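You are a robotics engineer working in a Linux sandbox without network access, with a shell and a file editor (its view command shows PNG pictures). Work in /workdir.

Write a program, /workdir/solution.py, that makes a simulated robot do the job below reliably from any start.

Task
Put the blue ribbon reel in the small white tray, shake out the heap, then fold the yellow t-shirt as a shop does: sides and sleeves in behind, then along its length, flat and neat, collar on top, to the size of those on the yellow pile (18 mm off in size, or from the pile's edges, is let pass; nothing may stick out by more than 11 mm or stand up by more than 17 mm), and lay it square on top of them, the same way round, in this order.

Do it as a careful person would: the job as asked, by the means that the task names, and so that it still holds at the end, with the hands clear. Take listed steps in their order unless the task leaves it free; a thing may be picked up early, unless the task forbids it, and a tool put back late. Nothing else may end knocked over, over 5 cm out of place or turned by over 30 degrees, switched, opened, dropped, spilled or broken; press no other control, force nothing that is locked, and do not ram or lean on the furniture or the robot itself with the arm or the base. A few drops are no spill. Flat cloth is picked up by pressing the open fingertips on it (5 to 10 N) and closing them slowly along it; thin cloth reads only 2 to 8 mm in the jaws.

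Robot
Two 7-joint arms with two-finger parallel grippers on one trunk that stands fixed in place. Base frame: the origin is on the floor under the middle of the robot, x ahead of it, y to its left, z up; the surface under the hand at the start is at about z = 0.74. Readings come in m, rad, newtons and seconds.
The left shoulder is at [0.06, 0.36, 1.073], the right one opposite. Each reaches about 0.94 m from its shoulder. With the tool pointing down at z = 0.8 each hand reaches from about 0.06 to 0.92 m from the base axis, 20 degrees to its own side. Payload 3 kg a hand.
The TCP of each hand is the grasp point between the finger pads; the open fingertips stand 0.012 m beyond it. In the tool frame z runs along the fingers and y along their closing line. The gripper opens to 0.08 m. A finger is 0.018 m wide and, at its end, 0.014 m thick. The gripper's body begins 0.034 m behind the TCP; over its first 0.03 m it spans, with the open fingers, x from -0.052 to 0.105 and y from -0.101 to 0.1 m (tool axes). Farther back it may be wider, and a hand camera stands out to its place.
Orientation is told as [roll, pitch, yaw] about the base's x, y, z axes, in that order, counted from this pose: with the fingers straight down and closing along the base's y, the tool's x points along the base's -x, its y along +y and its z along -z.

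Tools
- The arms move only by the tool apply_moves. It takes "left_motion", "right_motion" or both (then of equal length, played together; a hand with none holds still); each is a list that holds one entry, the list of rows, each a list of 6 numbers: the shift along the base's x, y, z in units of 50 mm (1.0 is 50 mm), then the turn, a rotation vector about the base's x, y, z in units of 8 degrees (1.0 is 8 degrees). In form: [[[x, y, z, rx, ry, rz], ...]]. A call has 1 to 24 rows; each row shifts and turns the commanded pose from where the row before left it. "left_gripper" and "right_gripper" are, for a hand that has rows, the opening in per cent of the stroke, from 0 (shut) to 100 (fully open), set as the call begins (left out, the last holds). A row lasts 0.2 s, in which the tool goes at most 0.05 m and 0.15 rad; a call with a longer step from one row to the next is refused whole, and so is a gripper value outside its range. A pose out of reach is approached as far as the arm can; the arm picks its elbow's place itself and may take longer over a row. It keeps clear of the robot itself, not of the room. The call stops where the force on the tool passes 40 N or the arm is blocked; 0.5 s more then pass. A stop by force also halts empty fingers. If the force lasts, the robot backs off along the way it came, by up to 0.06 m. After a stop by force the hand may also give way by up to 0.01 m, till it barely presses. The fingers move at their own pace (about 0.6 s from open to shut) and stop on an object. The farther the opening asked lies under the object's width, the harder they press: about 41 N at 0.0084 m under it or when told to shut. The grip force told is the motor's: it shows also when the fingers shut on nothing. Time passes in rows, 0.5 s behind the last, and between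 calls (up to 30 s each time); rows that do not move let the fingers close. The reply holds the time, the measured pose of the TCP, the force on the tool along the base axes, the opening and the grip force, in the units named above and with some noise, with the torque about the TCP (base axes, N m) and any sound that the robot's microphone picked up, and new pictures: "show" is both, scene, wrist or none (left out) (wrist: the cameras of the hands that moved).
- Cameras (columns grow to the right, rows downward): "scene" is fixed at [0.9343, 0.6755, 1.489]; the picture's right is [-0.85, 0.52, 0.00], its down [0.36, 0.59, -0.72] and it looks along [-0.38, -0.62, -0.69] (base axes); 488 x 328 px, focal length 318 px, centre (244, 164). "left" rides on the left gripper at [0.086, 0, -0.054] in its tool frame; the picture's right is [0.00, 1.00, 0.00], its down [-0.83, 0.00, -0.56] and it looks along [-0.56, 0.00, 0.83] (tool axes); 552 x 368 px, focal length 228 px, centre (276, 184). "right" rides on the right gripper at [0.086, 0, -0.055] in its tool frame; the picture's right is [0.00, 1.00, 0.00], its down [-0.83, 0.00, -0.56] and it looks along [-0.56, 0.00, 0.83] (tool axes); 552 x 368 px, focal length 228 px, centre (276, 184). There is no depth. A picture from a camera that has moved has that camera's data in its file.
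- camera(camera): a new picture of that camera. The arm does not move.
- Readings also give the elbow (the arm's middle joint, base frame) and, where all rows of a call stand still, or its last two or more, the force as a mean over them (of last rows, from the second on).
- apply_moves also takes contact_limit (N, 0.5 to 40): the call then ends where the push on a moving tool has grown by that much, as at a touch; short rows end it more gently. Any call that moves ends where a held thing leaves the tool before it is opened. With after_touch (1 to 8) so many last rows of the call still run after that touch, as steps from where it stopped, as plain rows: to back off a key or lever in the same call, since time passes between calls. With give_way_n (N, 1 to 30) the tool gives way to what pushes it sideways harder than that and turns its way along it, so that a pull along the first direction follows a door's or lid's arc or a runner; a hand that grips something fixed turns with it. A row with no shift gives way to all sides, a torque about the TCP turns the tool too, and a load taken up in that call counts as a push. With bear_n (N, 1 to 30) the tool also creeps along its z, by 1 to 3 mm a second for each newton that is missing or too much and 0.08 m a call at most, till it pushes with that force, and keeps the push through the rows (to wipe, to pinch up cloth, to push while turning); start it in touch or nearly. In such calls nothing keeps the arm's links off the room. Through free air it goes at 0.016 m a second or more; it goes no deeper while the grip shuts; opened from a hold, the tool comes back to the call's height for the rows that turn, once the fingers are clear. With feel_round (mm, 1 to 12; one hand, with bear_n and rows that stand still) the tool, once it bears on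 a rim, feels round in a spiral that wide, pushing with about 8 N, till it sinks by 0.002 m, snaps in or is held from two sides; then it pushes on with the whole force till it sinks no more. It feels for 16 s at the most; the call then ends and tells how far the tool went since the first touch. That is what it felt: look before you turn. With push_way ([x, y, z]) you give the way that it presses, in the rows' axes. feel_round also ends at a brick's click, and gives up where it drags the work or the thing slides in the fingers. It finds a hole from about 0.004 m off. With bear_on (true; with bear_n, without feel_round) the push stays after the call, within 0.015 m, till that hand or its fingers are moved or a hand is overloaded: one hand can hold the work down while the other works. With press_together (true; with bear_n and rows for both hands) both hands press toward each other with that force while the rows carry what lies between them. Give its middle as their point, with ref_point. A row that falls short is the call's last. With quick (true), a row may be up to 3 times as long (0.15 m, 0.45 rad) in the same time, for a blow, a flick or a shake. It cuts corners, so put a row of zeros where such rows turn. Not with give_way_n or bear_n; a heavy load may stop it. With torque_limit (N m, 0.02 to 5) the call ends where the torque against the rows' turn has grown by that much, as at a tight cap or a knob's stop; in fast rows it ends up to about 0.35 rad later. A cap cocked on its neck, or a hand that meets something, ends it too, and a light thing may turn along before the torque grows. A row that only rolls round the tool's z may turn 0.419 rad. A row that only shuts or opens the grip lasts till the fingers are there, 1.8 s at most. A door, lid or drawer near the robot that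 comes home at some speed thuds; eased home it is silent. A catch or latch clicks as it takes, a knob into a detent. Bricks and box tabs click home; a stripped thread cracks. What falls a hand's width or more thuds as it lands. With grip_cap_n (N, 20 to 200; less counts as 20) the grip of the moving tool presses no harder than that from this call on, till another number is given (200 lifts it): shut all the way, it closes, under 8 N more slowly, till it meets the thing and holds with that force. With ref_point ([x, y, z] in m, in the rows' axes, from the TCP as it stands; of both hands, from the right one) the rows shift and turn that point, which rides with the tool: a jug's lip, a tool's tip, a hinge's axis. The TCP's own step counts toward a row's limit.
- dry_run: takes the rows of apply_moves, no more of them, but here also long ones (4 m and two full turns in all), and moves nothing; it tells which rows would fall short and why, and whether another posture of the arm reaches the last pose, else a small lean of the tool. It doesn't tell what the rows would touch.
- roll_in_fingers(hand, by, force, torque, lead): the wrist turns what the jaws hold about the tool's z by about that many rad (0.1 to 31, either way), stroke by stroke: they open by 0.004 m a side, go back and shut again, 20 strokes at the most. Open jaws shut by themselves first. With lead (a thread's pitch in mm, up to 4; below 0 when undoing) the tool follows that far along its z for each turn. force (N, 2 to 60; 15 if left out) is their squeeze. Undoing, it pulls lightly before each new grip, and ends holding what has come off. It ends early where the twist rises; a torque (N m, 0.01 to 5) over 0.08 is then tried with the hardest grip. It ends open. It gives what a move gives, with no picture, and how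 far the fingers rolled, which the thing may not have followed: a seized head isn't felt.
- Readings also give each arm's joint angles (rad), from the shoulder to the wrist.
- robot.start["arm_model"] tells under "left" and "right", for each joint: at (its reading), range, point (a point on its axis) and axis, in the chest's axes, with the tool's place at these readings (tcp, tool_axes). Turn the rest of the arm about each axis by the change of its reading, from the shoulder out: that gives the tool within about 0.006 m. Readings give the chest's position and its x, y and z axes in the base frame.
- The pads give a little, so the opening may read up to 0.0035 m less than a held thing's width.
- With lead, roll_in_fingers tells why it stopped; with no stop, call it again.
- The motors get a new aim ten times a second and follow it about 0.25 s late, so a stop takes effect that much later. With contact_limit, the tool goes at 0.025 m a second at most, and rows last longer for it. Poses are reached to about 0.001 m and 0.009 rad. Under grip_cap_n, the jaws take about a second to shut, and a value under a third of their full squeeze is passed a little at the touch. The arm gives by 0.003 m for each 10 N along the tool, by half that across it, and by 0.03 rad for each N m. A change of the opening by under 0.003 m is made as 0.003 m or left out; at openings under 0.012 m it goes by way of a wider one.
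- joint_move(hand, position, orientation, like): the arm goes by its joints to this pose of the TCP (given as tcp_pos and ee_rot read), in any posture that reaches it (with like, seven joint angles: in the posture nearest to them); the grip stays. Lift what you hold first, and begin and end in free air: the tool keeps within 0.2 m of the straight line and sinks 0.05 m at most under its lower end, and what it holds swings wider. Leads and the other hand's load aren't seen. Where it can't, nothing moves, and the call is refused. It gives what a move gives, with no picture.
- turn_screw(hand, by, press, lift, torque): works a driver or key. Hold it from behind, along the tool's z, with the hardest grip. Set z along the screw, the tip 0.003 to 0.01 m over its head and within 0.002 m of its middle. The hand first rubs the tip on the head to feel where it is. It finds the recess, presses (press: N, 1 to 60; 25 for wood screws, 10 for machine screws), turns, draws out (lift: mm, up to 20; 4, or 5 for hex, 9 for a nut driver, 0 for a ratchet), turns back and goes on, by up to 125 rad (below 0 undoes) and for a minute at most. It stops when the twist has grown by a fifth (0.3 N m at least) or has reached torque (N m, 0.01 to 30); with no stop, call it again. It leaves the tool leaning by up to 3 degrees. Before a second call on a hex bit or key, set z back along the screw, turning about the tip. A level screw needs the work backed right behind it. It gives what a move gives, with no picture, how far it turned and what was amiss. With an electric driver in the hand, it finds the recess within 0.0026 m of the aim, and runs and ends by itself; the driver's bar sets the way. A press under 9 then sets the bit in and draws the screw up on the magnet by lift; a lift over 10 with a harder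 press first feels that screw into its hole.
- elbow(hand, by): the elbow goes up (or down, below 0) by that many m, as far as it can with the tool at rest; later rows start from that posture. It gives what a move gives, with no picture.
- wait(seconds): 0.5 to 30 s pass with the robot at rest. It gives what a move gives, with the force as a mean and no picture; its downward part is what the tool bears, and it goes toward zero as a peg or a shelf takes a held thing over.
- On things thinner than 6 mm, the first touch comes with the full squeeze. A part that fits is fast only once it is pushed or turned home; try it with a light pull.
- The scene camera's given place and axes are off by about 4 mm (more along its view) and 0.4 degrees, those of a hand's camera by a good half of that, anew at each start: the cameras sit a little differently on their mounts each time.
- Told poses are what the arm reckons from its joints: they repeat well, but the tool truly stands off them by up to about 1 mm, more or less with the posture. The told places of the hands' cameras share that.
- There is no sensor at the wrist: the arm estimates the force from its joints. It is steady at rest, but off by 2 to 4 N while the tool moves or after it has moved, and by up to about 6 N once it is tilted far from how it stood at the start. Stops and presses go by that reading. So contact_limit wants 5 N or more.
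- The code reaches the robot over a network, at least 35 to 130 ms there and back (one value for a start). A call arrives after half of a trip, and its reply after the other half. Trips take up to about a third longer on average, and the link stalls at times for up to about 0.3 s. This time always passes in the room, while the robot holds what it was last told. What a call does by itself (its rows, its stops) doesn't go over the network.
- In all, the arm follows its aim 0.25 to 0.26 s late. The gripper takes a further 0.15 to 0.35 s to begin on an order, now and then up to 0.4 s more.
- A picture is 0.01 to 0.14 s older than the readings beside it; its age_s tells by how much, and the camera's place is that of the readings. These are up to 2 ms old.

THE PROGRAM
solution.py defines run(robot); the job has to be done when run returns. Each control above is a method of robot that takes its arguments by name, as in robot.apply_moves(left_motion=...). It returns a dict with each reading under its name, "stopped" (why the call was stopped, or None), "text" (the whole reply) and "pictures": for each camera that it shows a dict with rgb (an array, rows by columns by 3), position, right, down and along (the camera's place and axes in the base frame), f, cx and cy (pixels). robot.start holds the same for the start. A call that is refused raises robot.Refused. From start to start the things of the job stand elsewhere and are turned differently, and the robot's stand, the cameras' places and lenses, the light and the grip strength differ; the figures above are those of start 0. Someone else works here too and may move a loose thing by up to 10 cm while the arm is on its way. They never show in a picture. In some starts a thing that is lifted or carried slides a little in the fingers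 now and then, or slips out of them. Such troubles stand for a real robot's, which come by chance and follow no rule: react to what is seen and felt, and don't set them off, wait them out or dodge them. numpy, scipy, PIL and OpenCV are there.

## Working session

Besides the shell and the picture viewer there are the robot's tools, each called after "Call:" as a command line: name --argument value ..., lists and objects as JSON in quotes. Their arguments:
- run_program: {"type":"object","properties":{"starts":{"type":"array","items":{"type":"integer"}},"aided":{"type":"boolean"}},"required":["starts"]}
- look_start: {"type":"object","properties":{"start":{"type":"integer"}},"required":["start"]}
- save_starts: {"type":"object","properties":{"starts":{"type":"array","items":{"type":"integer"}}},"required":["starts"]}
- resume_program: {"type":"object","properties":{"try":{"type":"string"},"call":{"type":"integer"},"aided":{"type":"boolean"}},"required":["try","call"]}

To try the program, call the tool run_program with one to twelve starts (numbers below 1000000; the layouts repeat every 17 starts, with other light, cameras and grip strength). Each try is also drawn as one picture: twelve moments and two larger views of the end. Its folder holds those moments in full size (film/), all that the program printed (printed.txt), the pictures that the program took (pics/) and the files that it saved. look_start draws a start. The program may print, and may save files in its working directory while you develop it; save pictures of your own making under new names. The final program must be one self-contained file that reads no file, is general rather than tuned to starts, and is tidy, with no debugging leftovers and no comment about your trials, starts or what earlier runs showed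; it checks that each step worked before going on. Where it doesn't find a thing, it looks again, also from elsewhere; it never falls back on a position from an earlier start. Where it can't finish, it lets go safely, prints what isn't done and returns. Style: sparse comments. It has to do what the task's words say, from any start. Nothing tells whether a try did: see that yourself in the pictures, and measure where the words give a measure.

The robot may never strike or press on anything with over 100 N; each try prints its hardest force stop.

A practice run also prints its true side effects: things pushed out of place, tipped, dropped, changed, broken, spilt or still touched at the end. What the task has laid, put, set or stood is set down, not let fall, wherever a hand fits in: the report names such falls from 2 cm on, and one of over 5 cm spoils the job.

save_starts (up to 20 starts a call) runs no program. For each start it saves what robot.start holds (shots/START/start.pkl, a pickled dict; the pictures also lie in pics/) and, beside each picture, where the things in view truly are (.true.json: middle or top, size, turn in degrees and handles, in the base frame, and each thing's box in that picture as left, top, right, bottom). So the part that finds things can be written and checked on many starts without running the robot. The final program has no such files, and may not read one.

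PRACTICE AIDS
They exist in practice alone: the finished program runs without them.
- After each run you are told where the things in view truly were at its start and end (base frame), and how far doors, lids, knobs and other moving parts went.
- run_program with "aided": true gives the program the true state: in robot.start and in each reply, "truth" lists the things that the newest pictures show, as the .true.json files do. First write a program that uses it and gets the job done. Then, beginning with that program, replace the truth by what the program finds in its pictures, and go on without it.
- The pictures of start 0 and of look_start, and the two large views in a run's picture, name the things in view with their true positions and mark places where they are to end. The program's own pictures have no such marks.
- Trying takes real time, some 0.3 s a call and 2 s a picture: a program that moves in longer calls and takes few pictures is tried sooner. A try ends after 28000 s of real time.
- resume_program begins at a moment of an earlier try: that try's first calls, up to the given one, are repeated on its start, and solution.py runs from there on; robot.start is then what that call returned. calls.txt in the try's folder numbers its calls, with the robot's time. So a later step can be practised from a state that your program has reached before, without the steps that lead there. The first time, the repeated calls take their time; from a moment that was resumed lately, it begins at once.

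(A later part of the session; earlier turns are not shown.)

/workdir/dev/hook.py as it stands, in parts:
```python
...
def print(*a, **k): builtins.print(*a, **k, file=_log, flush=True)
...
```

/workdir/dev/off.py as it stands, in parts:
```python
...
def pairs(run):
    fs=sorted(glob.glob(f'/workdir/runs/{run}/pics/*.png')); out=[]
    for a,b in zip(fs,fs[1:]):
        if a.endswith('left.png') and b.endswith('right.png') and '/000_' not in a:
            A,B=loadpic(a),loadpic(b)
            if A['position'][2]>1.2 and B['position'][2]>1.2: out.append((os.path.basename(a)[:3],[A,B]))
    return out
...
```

```bash
cd /workdir; for s in 29 32; do echo == $s; grep -v '^  #' runs/040_start$s/log.txt | grep -v '^TRUE\|^= pile\|seen_in' | cut -c1-220; done
```

```text
== 29
> survey real 1
> pick [0.544, 0.074, 0.789] 0 real 11
Trying the reel again: the reel was lost from sight
> pick [0.64, 0.072, 0.789] 0 real 24
> put 0 real 31
> make_room mask(0.028) real 51
> bring Box([0.561, 0.207],-15.0,[0.3, 0.25]) [1, 1] 0.020 6 real 51
> slide Box([0.561, 0.207],-15.0,[0.3, 0.25]) [1, 1] real 51
> look_at_pile Box([0.561, 0.207],1.8,[0.3, 0.25]) real 63
> bring Box([0.531, 0.33],-83.0,[0.3, 0.25]) [-1, 1] 0.020 6 real 67
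> slide Box([0.531, 0.33],-83.0,[0.3, 0.25]) [-1, 1] real 67
> look_at_pile Box([0.531, 0.33],-48.4,[0.3, 0.25]) real 84
> work_on mask(0.027) mask(0.000) real 92
> spread_by_tips mask(0.027) real 92
> lift_by_tip mask(0.027) real 92
> lift right [0.676, -0.339, 0.74] 0.011 real 92
> trail right real 184
> work_on mask(0.054) mask(0.003) real 241
> spread_by_tips mask(0.054) real 241
> spread {left:([0.516, 0.021, 0.752],R),right:([0.745, -0.364, 0.752],R)} 0.620 0.440 real 241
> work_on mask(0.122) mask(0.002) real 415
= fit_shirt Lie([0.765, -0.173],5.9,m0.57,ov0.676)
= best_hold (0.098,False,({left:([0.531, -0.043, 0.752],R),right:([0.566, -0.344, 0.752],R)},0.311,0.460))
> spread {left:([0.531, -0.043, 0.752],R),right:([0.566, -0.344, 0.752],R)} 0.311 0.460 real 415
> work_on mask(0.164) mask(0.000) real 536
= fit_shirt Lie([0.624, -0.153],179.0,m0.82,ov0.928)
= best_hold (0.327,True,({left:([0.839, -0.001, 0.752],R),right:([0.423, -0.056, 0.752],R)},0.433,0.390))
> spread {left:([0.839, -0.001, 0.752],R),right:([0.423, -0.056, 0.752],R)} 0.433 0.390 real 536
> work_on mask(0.134) mask(0.000) real 673
= fit_shirt Lie([0.738, -0.177],-86.0,m0.59,ov0.756)
> fold_near_side {left:([0.631, 0.032, 0.752],R),right:([0.672, -0.38, 0.752],R)} 0.424 real 673
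> fold_far_side real 778
= fit_shirt Lie([0.583, -0.136],-84.5,m0.94,ov0.965)
= edge_line ([0.028, -0.1],0.006)
= edge_line ([-0.031, 0.094],0.005)
= edge_line ([0.002, -0.101],0.005)
= find_strip Box([0.585, -0.134],-84.0,[0.49, 0.195])
> fold_onto_pile Box([0.585, -0.134],-84.0,[0.49, 0.195]) real 859
> bring Box([0.542, 0.284],-84.0,[0.3, 0.25]) [-1, 1] 0.012 3 real 859
> slide Box([0.542, 0.284],-84.0,[0.3, 0.25]) [-1, 1] real 859
> look_at_pile Box([0.542, 0.284],-82.9,[0.3, 0.25]) real 869
> take_middle Box([0.585, -0.134],-84.0,[0.49, 0.195]) real 873
> check_packet real 1080
> look_at_pile Box([0.538, 0.284],-83.2,[0.3, 0.25]) real 1080
= packet_errors (0.016,0.020,0.008)
Folding the shirt again: the shirt does not lie square on the pile
> take_back real 1087
> lift left [0.547, 0.205, 0.789] 0.040 real 1090
> set_down left [0.656, -0.15] real 1174
> bring Box([0.531, 0.33],-83.0,[0.3, 0.25]) [-1, 1] 0.020 6 real 1210
> slide Box([0.531, 0.33],-83.0,[0.3, 0.25]) [-1, 1] real 1210
Trying the mat again: a move was stopped: stopped in row 4 (right hand): the force on the tool passed its limit at 40 N (the readings are from after the stop); the commanded pose is now the measured one
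> look_at_pile Box([0.531, 0.33],-83.2,[0.3, 0.25]) real 1224
> slide Box([0.531, 0.33],-83.0,[0.3, 0.25]) [-1, 1] real 1230
> look_at_pile Box([0.531, 0.33],-83.1,[0.3, 0.25]) real 1238
> work_on mask(0.026) mask(0.000) real 1247
> spread_by_tips mask(0.026) real 1247
> lift_by_tip mask(0.026) real 1247
> lift right [0.698, -0.098, 0.74] 0.011 real 1247
> trail right real 1325
> work_on mask(0.038) mask(0.000) real 1381
> spread_by_tips mask(0.038) real 1381
> lift_by_tip mask(0.038) real 1381
> lift right [0.708, -0.23, 0.74] 0.011 real 1381
> trail right real 1441
> work_on mask(0.056) mask(0.000) real 1491
> spread_by_tips mask(0.056) real 1491
> spread {left:([0.478, -0.038, 0.752],R),right:([0.747, -0.381, 0.752],R)} 0.620 0.440 real 1491
> work_on mask(0.092) mask(0.000) real 1611
= fit_shirt Lie([0.803, -0.231],147.9,m0.33,ov0.513)
= best_hold (2.243,True,({left:([0.533, -0.152, 0.752],R),right:([0.843, -0.417, 0.752],R)},0.433,0.390))
> spread_by_tips mask(0.092) real 1611
> spread {left:([0.846, 0.037, 0.752],R),right:([0.632, -0.102, 0.752],R)} 0.620 0.440 real 1611
Shaking the shirt out again: a move was stopped: stopped in row 20 (left hand): the arm was blocked (arm near the other arm); the commanded pose is now the measured one
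> let_go real 1615
> work_on mask(0.092) mask(0.000) real 1620
= fit_shirt Lie([0.803, -0.23],147.3,m0.33,ov0.514)
= best_hold (2.241,True,({left:([0.537, -0.148, 0.752],R),right:([0.841, -0.418, 0.752],R)},0.433,0.390))
> spread_by_tips mask(0.092) real 1620
> spread {left:([0.843, 0.038, 0.752],R),right:([0.826, -0.413, 0.752],R)} 0.620 0.440 real 1620
> work_on mask(0.088) mask(0.000) real 1741
= fit_shirt Lie([0.884, -0.199],-48.5,m0.29,ov0.440)
= best_hold (0.841,True,({left:([0.635, -0.134, 0.752],R),right:([0.744, -0.368, 0.752],R)},0.343,0.440))
> spread {left:([0.635, -0.134, 0.752],R),right:([0.744, -0.368, 0.752],R)} 0.343 0.440 real 1741
> work_on mask(0.129) mask(0.001) real 1851
= fit_shirt Lie([0.627, -0.146],-108.7,m0.33,ov0.715)
= best_hold (0.514,True,({left:([0.79, 0.025, 0.752],R),right:([0.651, -0.357, 0.752],R)},0.424,0.370))
> spread {left:([0.79, 0.025, 0.752],R),right:([0.651, -0.357, 0.752],R)} 0.424 0.370 real 1852
> work_on mask(0.087) mask(0.002) real 1958
= fit_shirt Lie([0.785, -0.128],-75.3,m0.33,ov0.486)
= best_hold (0.351,False,({left:([0.639, 0.031, 0.752],R),right:([0.774, -0.359, 0.752],R)},0.424,0.370))
> spread {left:([0.639, 0.031, 0.752],R),right:([0.774, -0.359, 0.752],R)} 0.424 0.370 real 1958
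> work_on mask(0.080) mask(0.000) real 2079
> spread_by_tips mask(0.080) real 2079
> spread {left:([0.596, -0.005, 0.752],R),right:([0.831, -0.357, 0.752],R)} 0.620 0.440 real 2079
> work_on mask(0.079) mask(0.000) real 2198
> spread_by_tips mask(0.079) real 2198
> spread {left:([0.825, 0.055, 0.752],R),right:([0.617, -0.055, 0.752],R)} 0.620 0.440 real 2198
Shaking the shirt out again: the left hand did not arrive
> let_go real 2203
> work_on mask(0.080) mask(0.000) real 2208
> spread_by_tips mask(0.080) real 2208
> spread {left:([0.824, 0.054, 0.752],R),right:([0.839, -0.381, 0.752],R)} 0.620 0.440 real 2208
> work_on mask(0.084) mask(0.000) real 2339
> spread_by_tips mask(0.084) real 2339
> lift_by_tip mask(0.084) real 2339
> lift right [0.614, -0.043, 0.74] 0.011 real 2339
> trail right real 2407
> work_on mask(0.051) mask(0.000) real 2452
> spread_by_tips mask(0.051) real 2452
> spread {left:([0.444, -0.018, 0.752],R),right:([0.737, -0.37, 0.752],R)} 0.620 0.440 real 2452
> work_on mask(0.095) mask(0.000) real 2574
= fit_shirt Lie([0.81, -0.189],148.5,m0.30,ov0.523)
= best_hold (2.400,True,({left:([0.84, 0.079, 0.752],R),right:([0.678, -0.3, 0.752],R)},0.490,0.380))
> spread_by_tips mask(0.095) real 2574
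> spread {left:([0.845, 0.083, 0.752],R),right:([0.644, -0.02, 0.752],R)} 0.620 0.440 real 2574
Shaking the shirt out again: a move was stopped: stopped in row 18 (left hand): the arm was blocked (arm near the other arm); the commanded pose is now the measured one
> let_go real 2578
> work_on mask(0.095) mask(0.000) real 2583
= fit_shirt Lie([0.81, -0.188],148.6,m0.29,ov0.524)
= best_hold (2.324,True,({left:([0.841, 0.081, 0.752],R),right:([0.648, -0.272, 0.752],R)},0.490,0.380))
> spread_by_tips mask(0.095) real 2583
> spread {left:([0.843, 0.083, 0.752],R),right:([0.829, -0.392, 0.752],R)} 0.620 0.440 real 2583
> work_on mask(0.098) mask(0.000) real 2688
= fit_shirt Lie([0.808, -0.211],148.4,m0.31,ov0.560)
= best_hold (2.338,True,({left:([0.648, -0.207, 0.752],R),right:([0.848, -0.415, 0.752],R)},0.433,0.390))
> spread_by_tips mask(0.098) real 2688
> lift_by_tip mask(0.098) real 2688
> lift right [0.655, -0.049, 0.74] 0.011 real 2688
> trail right real 2752
> let_go real 2787
> look_at_pile Box([0.533, 0.325],-83.4,[0.3, 0.25]) real 2795
> bring Box([0.56, 0.207],-15.0,[0.3, 0.25]) [-1, 1] 0.018 8 real 2804
> slide Box([0.56, 0.207],-15.0,[0.3, 0.25]) [-1, 1] real 2804
> look_at_pile Box([0.56, 0.207],-49.3,[0.3, 0.25]) real 2819
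> bring Box([0.609, 0.097],18.6,[0.3, 0.25]) [1, 1] 0.018 8 real 2823
> slide Box([0.609, 0.097],18.6,[0.3, 0.25]) [1, 1] real 2823
> look_at_pile Box([0.609, 0.097],2.3,[0.3, 0.25]) real 2846
Not done: the pile is not back in its place (the pile was lost from sight).
Not done: the shirt does not lie folded on the pile (the shirt would not lie flat).
== 32
> survey real 1
> pick [0.51, -0.15, 0.789] 10 real 5
> put 10 real 11
> make_room mask(0.035) real 32
> lift_by_tip mask(0.035) real 32
> lift right [0.709, 0.144, 0.74] 0.011 real 32
> set_down right [0.54, -0.5] real 122
> bring Box([0.473, 0.189],-83.0,[0.3, 0.25]) [-1, 1] 0.020 6 real 205
> slide Box([0.473, 0.189],-83.0,[0.3, 0.25]) [-1, 1] real 205
> look_at_pile Box([0.473, 0.189],-41.9,[0.3, 0.25]) real 223
> work_on mask(0.027) mask(0.000) real 234
> spread_by_tips mask(0.027) real 234
> lift_by_tip mask(0.027) real 234
> lift right [0.661, -0.429, 0.74] 0.011 real 234
> trail right real 326
> work_on mask(0.070) mask(0.000) real 394
> spread_by_tips mask(0.070) real 394
> spread {left:([0.467, -0.176, 0.752],R),right:([0.746, -0.525, 0.752],R)} 0.620 0.440 real 394
> work_on mask(0.088) mask(0.000) real 556
= fit_shirt Lie([0.839, -0.289],-53.6,m0.28,ov0.492)
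= best_hold (1.092,True,({left:([0.651, -0.2, 0.752],R),right:([0.717, -0.505, 0.752],R)},0.343,0.440))
> spread {left:([0.651, -0.2, 0.752],R),right:([0.717, -0.505, 0.752],R)} 0.343 0.440 real 556
> work_on mask(0.171) mask(0.000) real 703
= fit_shirt Lie([0.592, -0.279],-108.6,m0.85,ov0.949)
> spread {left:([0.566, -0.036, 0.752],R),right:([0.456, -0.447, 0.752],R)} 0.424 0.370 real 703
> work_on mask(0.131) mask(0.000) real 819
= fit_shirt Lie([0.682, -0.303],-88.9,m0.57,ov0.728)
> fold_near_side {left:([0.579, -0.083, 0.752],R),right:([0.591, -0.51, 0.752],R)} 0.424 real 819
> fold_far_side real 918
= fit_shirt Lie([0.519, -0.216],-86.0,m0.95,ov0.955)
= edge_line ([0.047, -0.103],0.003)
= edge_line ([-0.031, 0.096],0.004)
= edge_line ([-0.004, -0.104],0.003)
= find_strip Box([0.516, -0.215],-84.8,[0.491, 0.2])
> fold_onto_pile Box([0.516, -0.215],-84.8,[0.491, 0.2]) real 995
> bring Box([0.478, 0.204],-84.8,[0.3, 0.25]) [-1, 1] 0.012 3 real 995
> slide Box([0.478, 0.204],-84.8,[0.3, 0.25]) [-1, 1] real 995
> look_at_pile Box([0.478, 0.204],-82.9,[0.3, 0.25]) real 1013
> take_middle Box([0.516, -0.215],-84.8,[0.491, 0.2]) real 1018
> check_packet real 1249
> look_at_pile Box([0.474, 0.203],-83.7,[0.3, 0.25]) real 1249
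= packet_errors (0.010,0.011,0.005)
> look_at_pile Box([0.475, 0.203],-83.7,[0.3, 0.25]) real 1256
> bring Box([0.578, -0.156],-0.7,[0.3, 0.25]) [-1, 1] 0.018 8 real 1259
> slide Box([0.578, -0.156],-0.7,[0.3, 0.25]) [-1, 1] real 1259
> look_at_pile Box([0.578, -0.156],-42.2,[0.3, 0.25]) real 1320
```

```bash
cd /workdir && python3 dev/mont.py 5 320 192 runs/040_start29/v*.png; ls /tmp/*.png | head; cat dev/mont.py
```

```text
/tmp/a.png
/tmp/b.png
/tmp/m0.png
/tmp/m1.png
/tmp/s.png
import sys,glob,cv2,numpy as np,os
def mont(files,out='/tmp/a.png',cols=3,w=488,h=326):
    ims=[]
    for f in files:
        im=cv2.imread(f) if isinstance(f,str) else f
        s=min(w/im.shape[1],h/im.shape[0]); im=cv2.resize(im,None,fx=s,fy=s,interpolation=cv2.INTER_AREA if s<1 else cv2.INTER_CUBIC)
        c=np.zeros((h,w,3),'u1'); c[:im.shape[0],:im.shape[1]]=im[:h,:w]
        if isinstance(f,str): cv2.putText(c,f.replace('runs/','').replace('pics/','').replace('start','s')[:-4][-34:],(3,12),0,0.42,(0,0,255),1)
        ims.append(c)
    while len(ims)%cols: ims.append(np.zeros((h,w,3),'u1'))
    cv2.imwrite(out,np.vstack([np.hstack(ims[i:i+cols]) for i in range(0,len(ims),cols)]))
if __name__=='__main__':
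    mont(sys.argv[4:],cols=int(sys.argv[1]),w=int(sys.argv[2]),h=int(sys.argv[3]))
```

View /tmp/a.png

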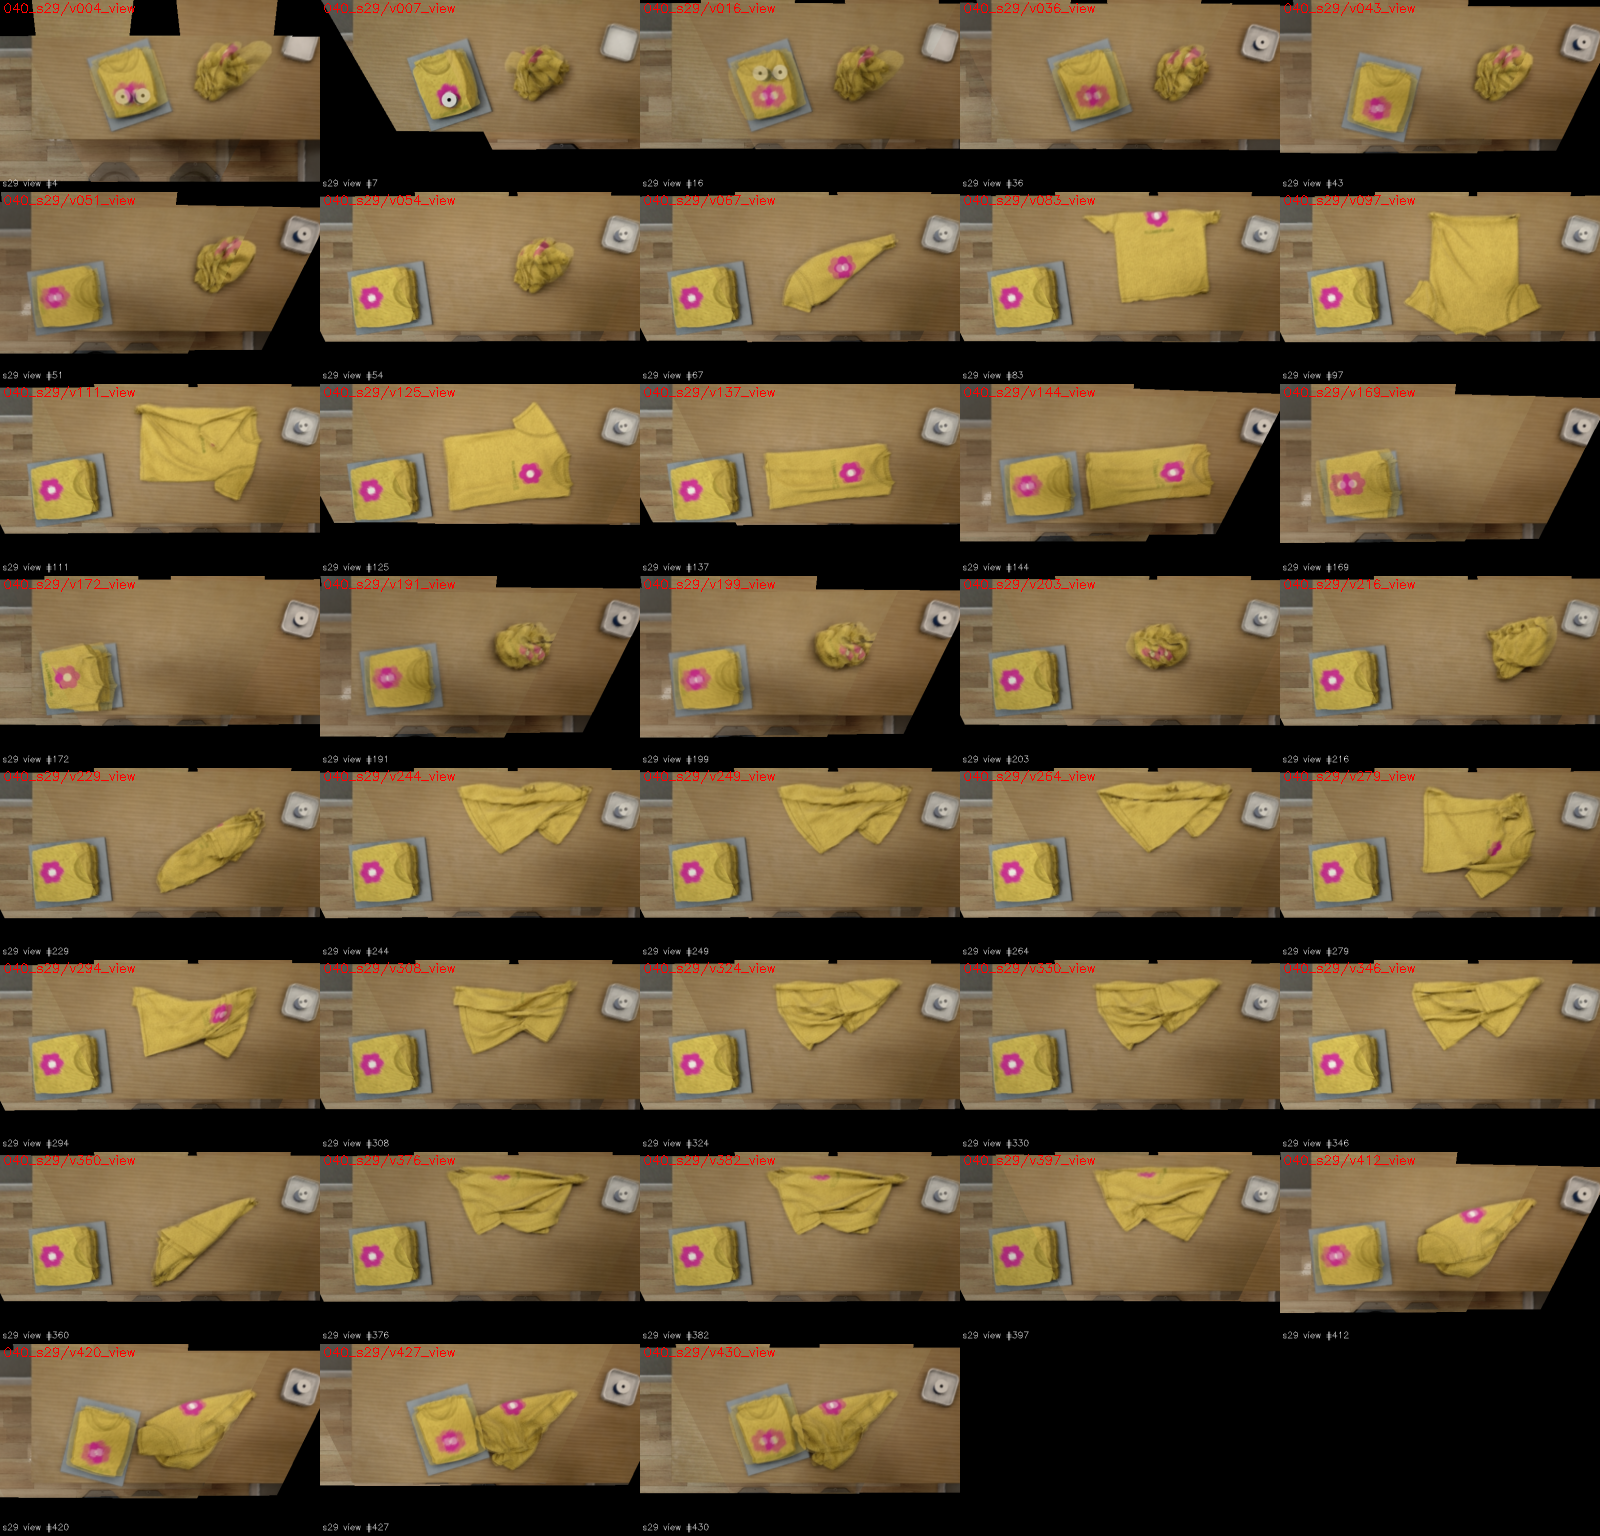

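View /workdir/runs/040_start29/film.png

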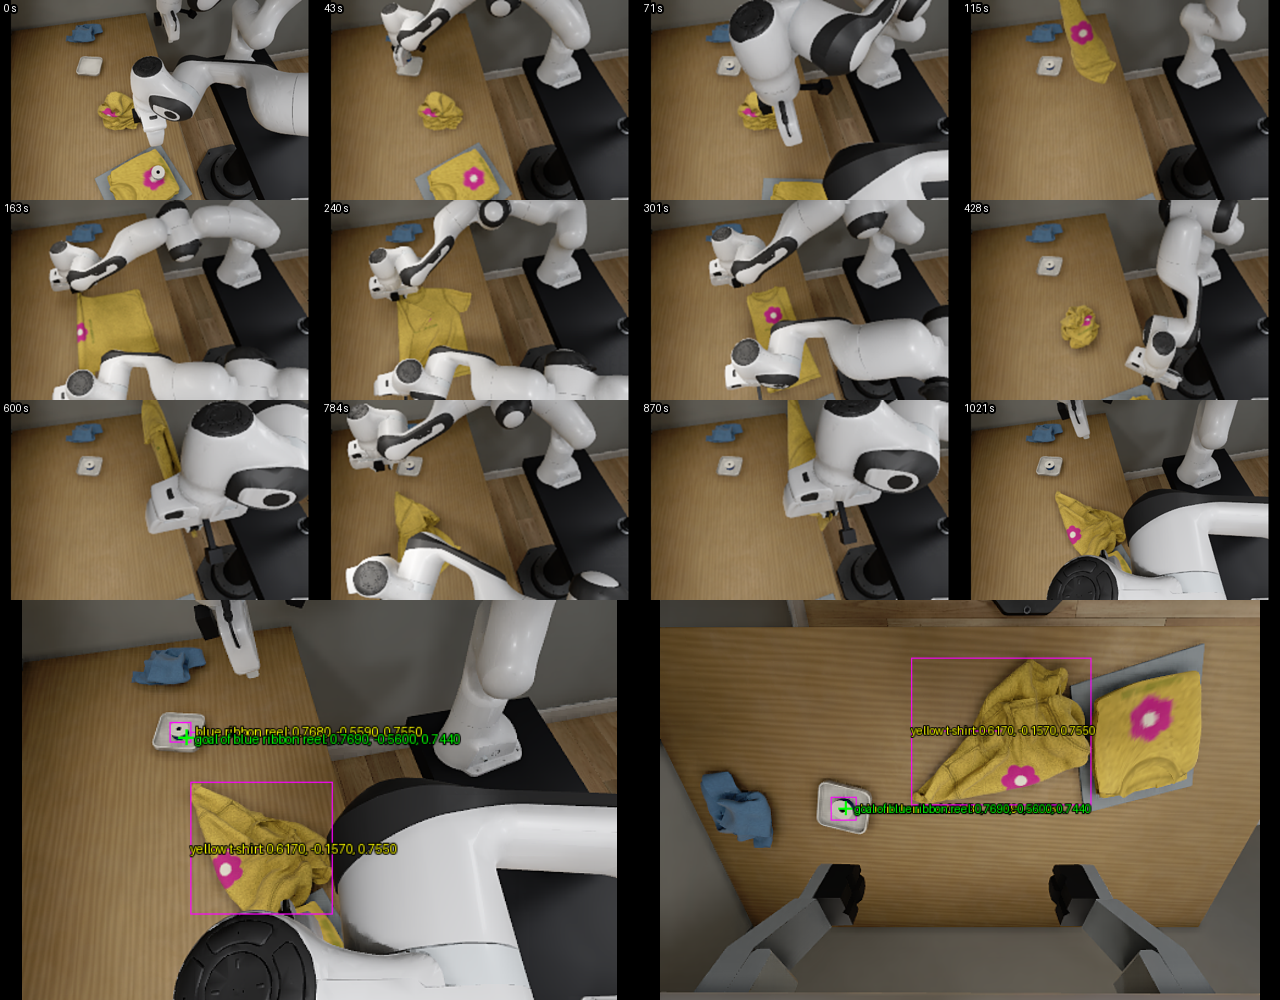

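View /workdir/runs/040_start32/film.png

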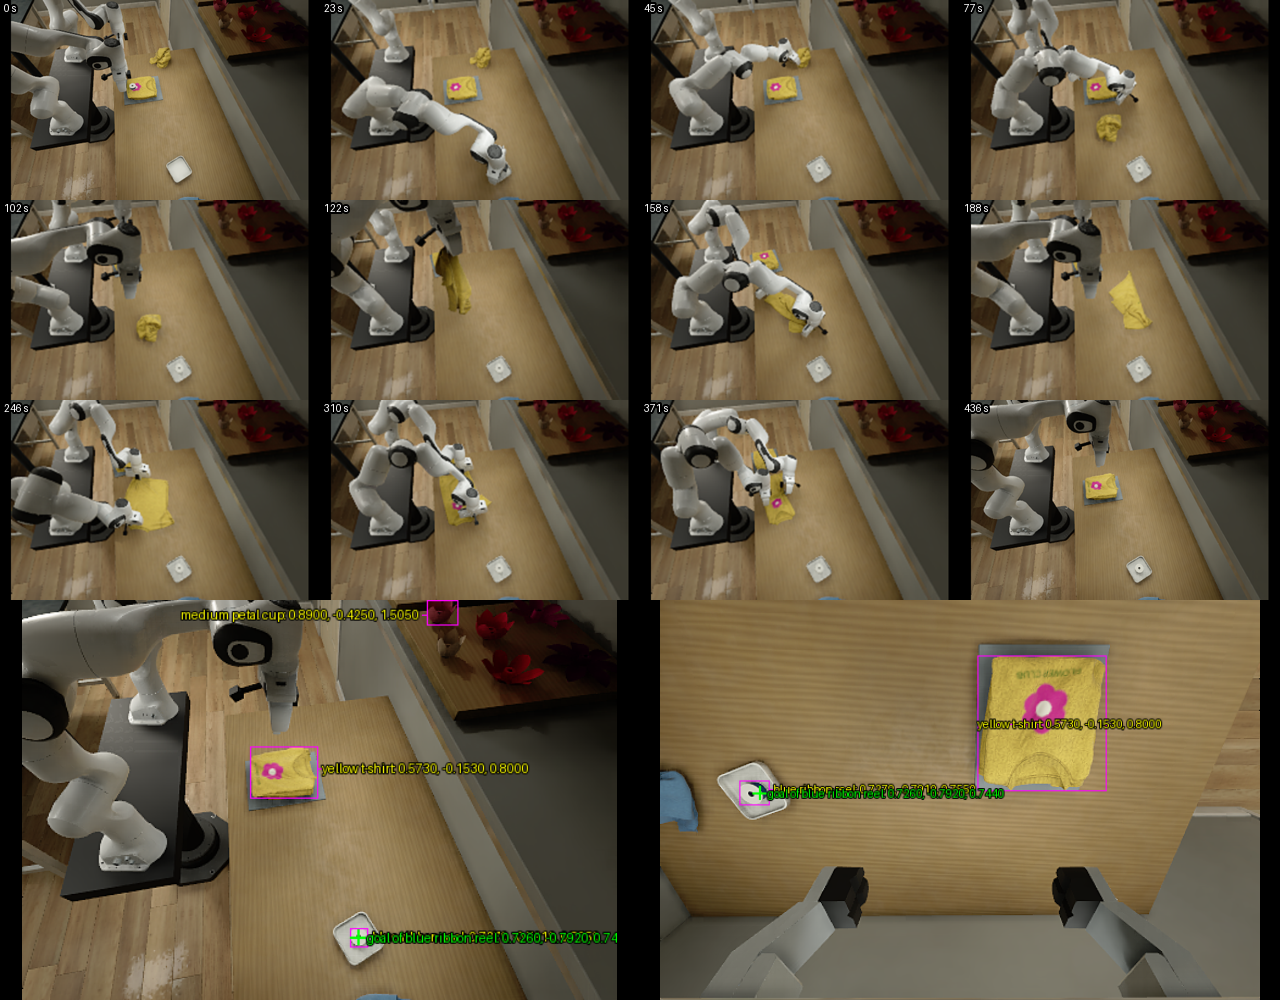

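```bash
cd /workdir && python3 - <<'E'
exec(open('/workdir/dev/off.py').read())
print([k for k,_ in pairs('040_start29')]); print([k for k,_ in pairs('040_start32')])
E
python3 dev/pk.py 040_start29:14 040_start32:-3 040_start32:-1; grep -A45 '> take_middle' runs/040_start29/log.txt | cut -c1-300 | head -60
```

```text
['003', '007', '018', '042', '052', '063', '066', '083', '104', '121', '138', '154', '168', '176', '204', '207', '228', '237', '241', '255', '269', '285', '291', '307', '323', '339', '354', '371', '377', '394', '409', '426', '432', '448', '464', '472', '479', '482']
['003', '028', '046', '059', '065', '084', '105', '125', '142', '157', '170', '179', '209', '214', '223']
Box(centre=array([0.53893146, 0.28412044]), yaw=np.float64(-83.62554201601307), size=array([0.3 , 0.25])) Box(centre=array([0.53750484, 0.28564645]), yaw=np.float64(-83.62554201601307), size=array([0.244, 0.215]))
040_start29:14 h [-39  16  24  31  59]
Box(centre=array([0.47503711, 0.20335567]), yaw=np.float64(-83.65412393321287), size=array([0.3 , 0.25])) Box(centre=array([0.47350865, 0.20272836]), yaw=np.float64(-83.65412393321287), size=array([0.244, 0.215]))
040_start32:-3 h [-16  16  21  28  53]
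Box(centre=array([ 0.57635795, -0.15442222]), yaw=np.float64(-0.558363120064115), size=array([0.3 , 0.25])) Box(centre=array([ 0.57598674, -0.15393636]), yaw=np.float64(-0.558363120064115), size=array([0.244, 0.215]))
040_start32:-1 h [-17  17  23  28  53]
> take_middle Box([0.585, -0.134],-84.0,[0.49, 0.195]) real 873
  #145 t=323.9 joint_move {'hand': 'right', 'position': [0.5, -0.36, 1.07], 'orientation': [0, 0, 0], 'like': [0, -0.3, 0, 2.4, 0, 1.0, 0]} ight_elbow: [0.0381, -0.3611, 1.3989] / chest position: [-0.0002, -0.0001, 1.073] / chest axes: [[1.0, -0.0001, 0.0], [0.0001, 1.0, 0.0], [0.0, 0.0, 1.0]]
  #146 t=325.7 joint_move {'hand': 'left', 'position': [0.5, 0.36, 1.07], 'orientation': [0, 0, 0], 'like': [0, -0.3, 0, 2.4, 0, 1.0, 0]} 0.002] / right_elbow: [0.0389, -0.3611, 1.399] / chest position: [-0.0001, -0.0002, 1.073] / chest axes: [[1.0, 0.0, 0.0], [0.0, 1.0, 0.0], [0.0, 0.0, 1.0]]
  #147 t=330.9 left_gr=55.0 right_g=55.0 l [0.67, 0.036, 0.999] [0, 7, -174] F[-1.5, 0.8, -1.0] g0.0439 r [0.5, -0.302, 1.001] [0, 3, 6] F[3.2, -0.3, 2.7] g0.0437  
  #148 t=333.3 left_gr=55.0 l [0.667, -0.126, 0.768] [0, 7, -174] F[-1.1, -0.2, -1.5] g0.0439  
  #149 t=334.7 bear_n=7 l [0.669, -0.127, 0.758] [0, 7, -174] F[-2.7, 0.2, 4.1] g0.0439  
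  #150 t=340.9 bear_n=7 left_gr=0.0 l [0.67, -0.127, 0.757] [0, 7, -174] F[-2.9, 1.7, 5.8] g0.0057  
  #151 t=342.6  l [0.671, -0.119, 0.766] [24, -14, -180] F[-0.6, -1.2, -2.0] g0.0034  
  #152 t=345.1  r [0.501, -0.144, 0.87] [0, 3, 6] F[1.5, 0.3, 2.1] g0.0437  
  #153 t=347.5 right_g=55.0 r [0.502, -0.142, 0.768] [0, 3, 6] F[1.2, -0.5, 1.3] g0.0437  
  #154 t=348.8 bear_n=7 r [0.501, -0.142, 0.763] [0, 3, 6] F[2.2, 0.1, 1.8] g0.0437  
  #155 t=350.2 bear_n=7 r [0.502, -0.142, 0.759] [0, 3, 6] F[2.1, -0.3, 2.9] g0.0437  
  #156 t=351.6 bear_n=7 r [0.502, -0.142, 0.757] [0, 3, 6] F[0.8, 0.2, 5.4] g0.0437  
  #157 t=355.6 bear_n=7 right_g=0.0 r [0.502, -0.142, 0.757] [0, 3, 6] F[0.7, 1.1, 6.7] g0.0023  
  #158 t=361.4  l [0.616, 0.36, 0.839] [7, -11, -175] F[-0.8, -0.9, -1.1] g0.0034 r [0.443, 0.337, 0.836] [8, -7, 6] F[-1.2, -0.9, 1.1] g0.0021  
  #159 t=362.5  l [0.611, 0.4, 0.832] [4, -9, -174] F[0.2, -0.5, -1.0] g0.0034 r [0.437, 0.374, 0.828] [16, -9, 4] F[0.7, 0.1, 1.6] g0.0021  
  #160 t=364.5 left_gr=40.0 right_g=40.0 l [0.611, 0.399, 0.832] [4, -9, -174] F[0.4, -0.4, -0.9] g0.0325 r [0.438, 0.375, 0.829] [16, -9, 4] F[-0.2, 1.1, 0.9] g0.0320  
  #161 t=365.9  l [0.608, 0.42, 0.922] [4, -9, -174] F[-0.4, -0.3, -1.8] g0.0325 r [0.436, 0.394, 0.918] [18, -10, 4] F[2.0, -0.4, 1.0] g0.0320  
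  #162 t=367.3  l [0.609, 0.559, 0.922] [4, -9, -174] F[-0.7, 0.3, -2.4] g0.0325 r [0.436, 0.255, 0.92] [18, -10, 4] F[1.9, 0.3, 1.0] g0.0320  
  #163 t=371.3  r [0.439, -0.5, 1.079] [0, 0, 0] F[2.7, 0.9, 2.7] g0.0320  
  #164 t=376.8 left_gr=55.0 l [0.625, 0.245, 0.813] [0, 0, -173] F[-1.3, 0.8, 2.4] g0.0445  
  #165 t=381.0 left_gr=55.0 l [0.446, 0.346, 0.852] [0, 0, -173] F[-0.5, 1.1, -1.4] g0.0445  
> check_packet real 1080
> look_at_pile Box([0.538, 0.284],-83.2,[0.3, 0.25]) real 1080
  #166 t=382.3 left_gr=100.0 l [0.446, 0.346, 0.881] [0, 0, -173] F[0.6, 0.0, -1.7] g0.0801  
  #167 t=387.5 left_gr=100.0 right_g=100.0 l [0.538, 0.411, 1.219] [0, 10, 1] F[-0.8, 0.6, -0.5] g0.0801 r [0.538, 0.09, 1.219] [2, 8, 0] F[1.2, 0.1, 0.5] g0.0801  
TRUE  yellow t-shirt {'own_corners': [[0.608, 0.19, 0.8], [0.466, 0.171, 0.796], [0.571, 0.284, 0.801], [0.492, 0.271, 0.801]], 'neck': [0.565, 0.175, 0.793], 'lies_open': 0.29, 'top_z': 0.822, 'centre': [0.538, 0.296, 0.8], 'corners': [[0.433, 0.39, 0.806], [0.424, 0.175, 0.791], [0.657, 0.202, 0.8
= pile True Box([0.539, 0.284],-83.6,[0.3, 0.25]) Box([0.538, 0.286],-83.6,[0.244, 0.215]) near/left 0.406 0.478
= packet_errors (0.016,0.020,0.008)
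Folding the shirt again: the shirt does not lie square on the pile
> take_back real 1087
  #170 t=390.5 left_gr=100.0 right_g=100.0 l [0.576, 0.249, 1.221] [0, 10, -1] F[-0.2, 0.1, -0.6] g0.0801 r [0.575, -0.249, 1.221] [1, 10, 0] F[2.0, 0.9, 1.1] g0.0801  
TRUE  yellow t-shirt {'own_corners': [[0.608, 0.19, 0.8], [0.466, 0.171, 0.796], [0.571, 0.284, 0.801], [0.492, 0.271, 0.801]], 'neck': [0.565, 0.175, 0.793], 'lies_open': 0.29, 'top_z': 0.822, 'centre': [0.538, 0.296, 0.8], 'corners': [[0.433, 0.39, 0.806], [0.424, 0.175, 0.791], [0.657, 0.202, 0.8
= pile True Box([0.54, 0.284],-83.4,[0.3, 0.25]) Box([0.538, 0.285],-83.4,[0.244, 0.215]) near/left 0.406 0.478
> lift left [0.547, 0.205, 0.789] 0.040 real 1090
  #173 t=393.3  r [0.44, -0.5, 1.079] [0, 0, 0] F[1.1, 0.8, 0.9] g0.0801  
  #174 t=395.9 left_gr=70.0 l [0.547, 0.205, 0.841] [0, 0, -18] F[-0.8, 0.9, -1.3] g0.0559  
  #175 t=397.3 bear_n=7 l [0.547, 0.205, 0.828] [0, 0, -18] F[-0.3, 0.2, -1.2] g0.0559  
  #176 t=398.6 bear_n=7 l [0.547, 0.205, 0.816] [0, 0, -18] F[-1.5, 0.4, -0.7] g0.0559  
  #177 t=400.0 bear_n=7 l [0.547, 0.206, 0.808] [1, 0, -18] F[-1.1, 2.3, 4.2] g0.0562  
  #178 t=406.2 bear_n=7 left_gr=0.0 l [0.548, 0.206, 0.806] [0, 0, -17] F[-1.1, 3.2, 7.0] g0.0083  
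  #179 t=409.8  l [0.605, 0.205, 1.377] [0, -4, -20] F[-0.4, 0.5, -3.3] g0.0018  
  #180 t=414.7 quick=True l [0.605, 0.205, 1.377] [0, -4, -20] F[-0.9, 0.9, -1.5] g0.0018  
> set_down left [0.656, -0.15] real 1174
  #181 t=417.7  l [0.656, -0.149, 1.36] [-18, -40, -14] F[-2.2, 0.8, -3.1] g0.0018  
  #182 t=421.6  l [0.656, -0.151, 0.809] [-1, -3, -20] F[-1.6, 0.6, -0.2] g0.0018  
```

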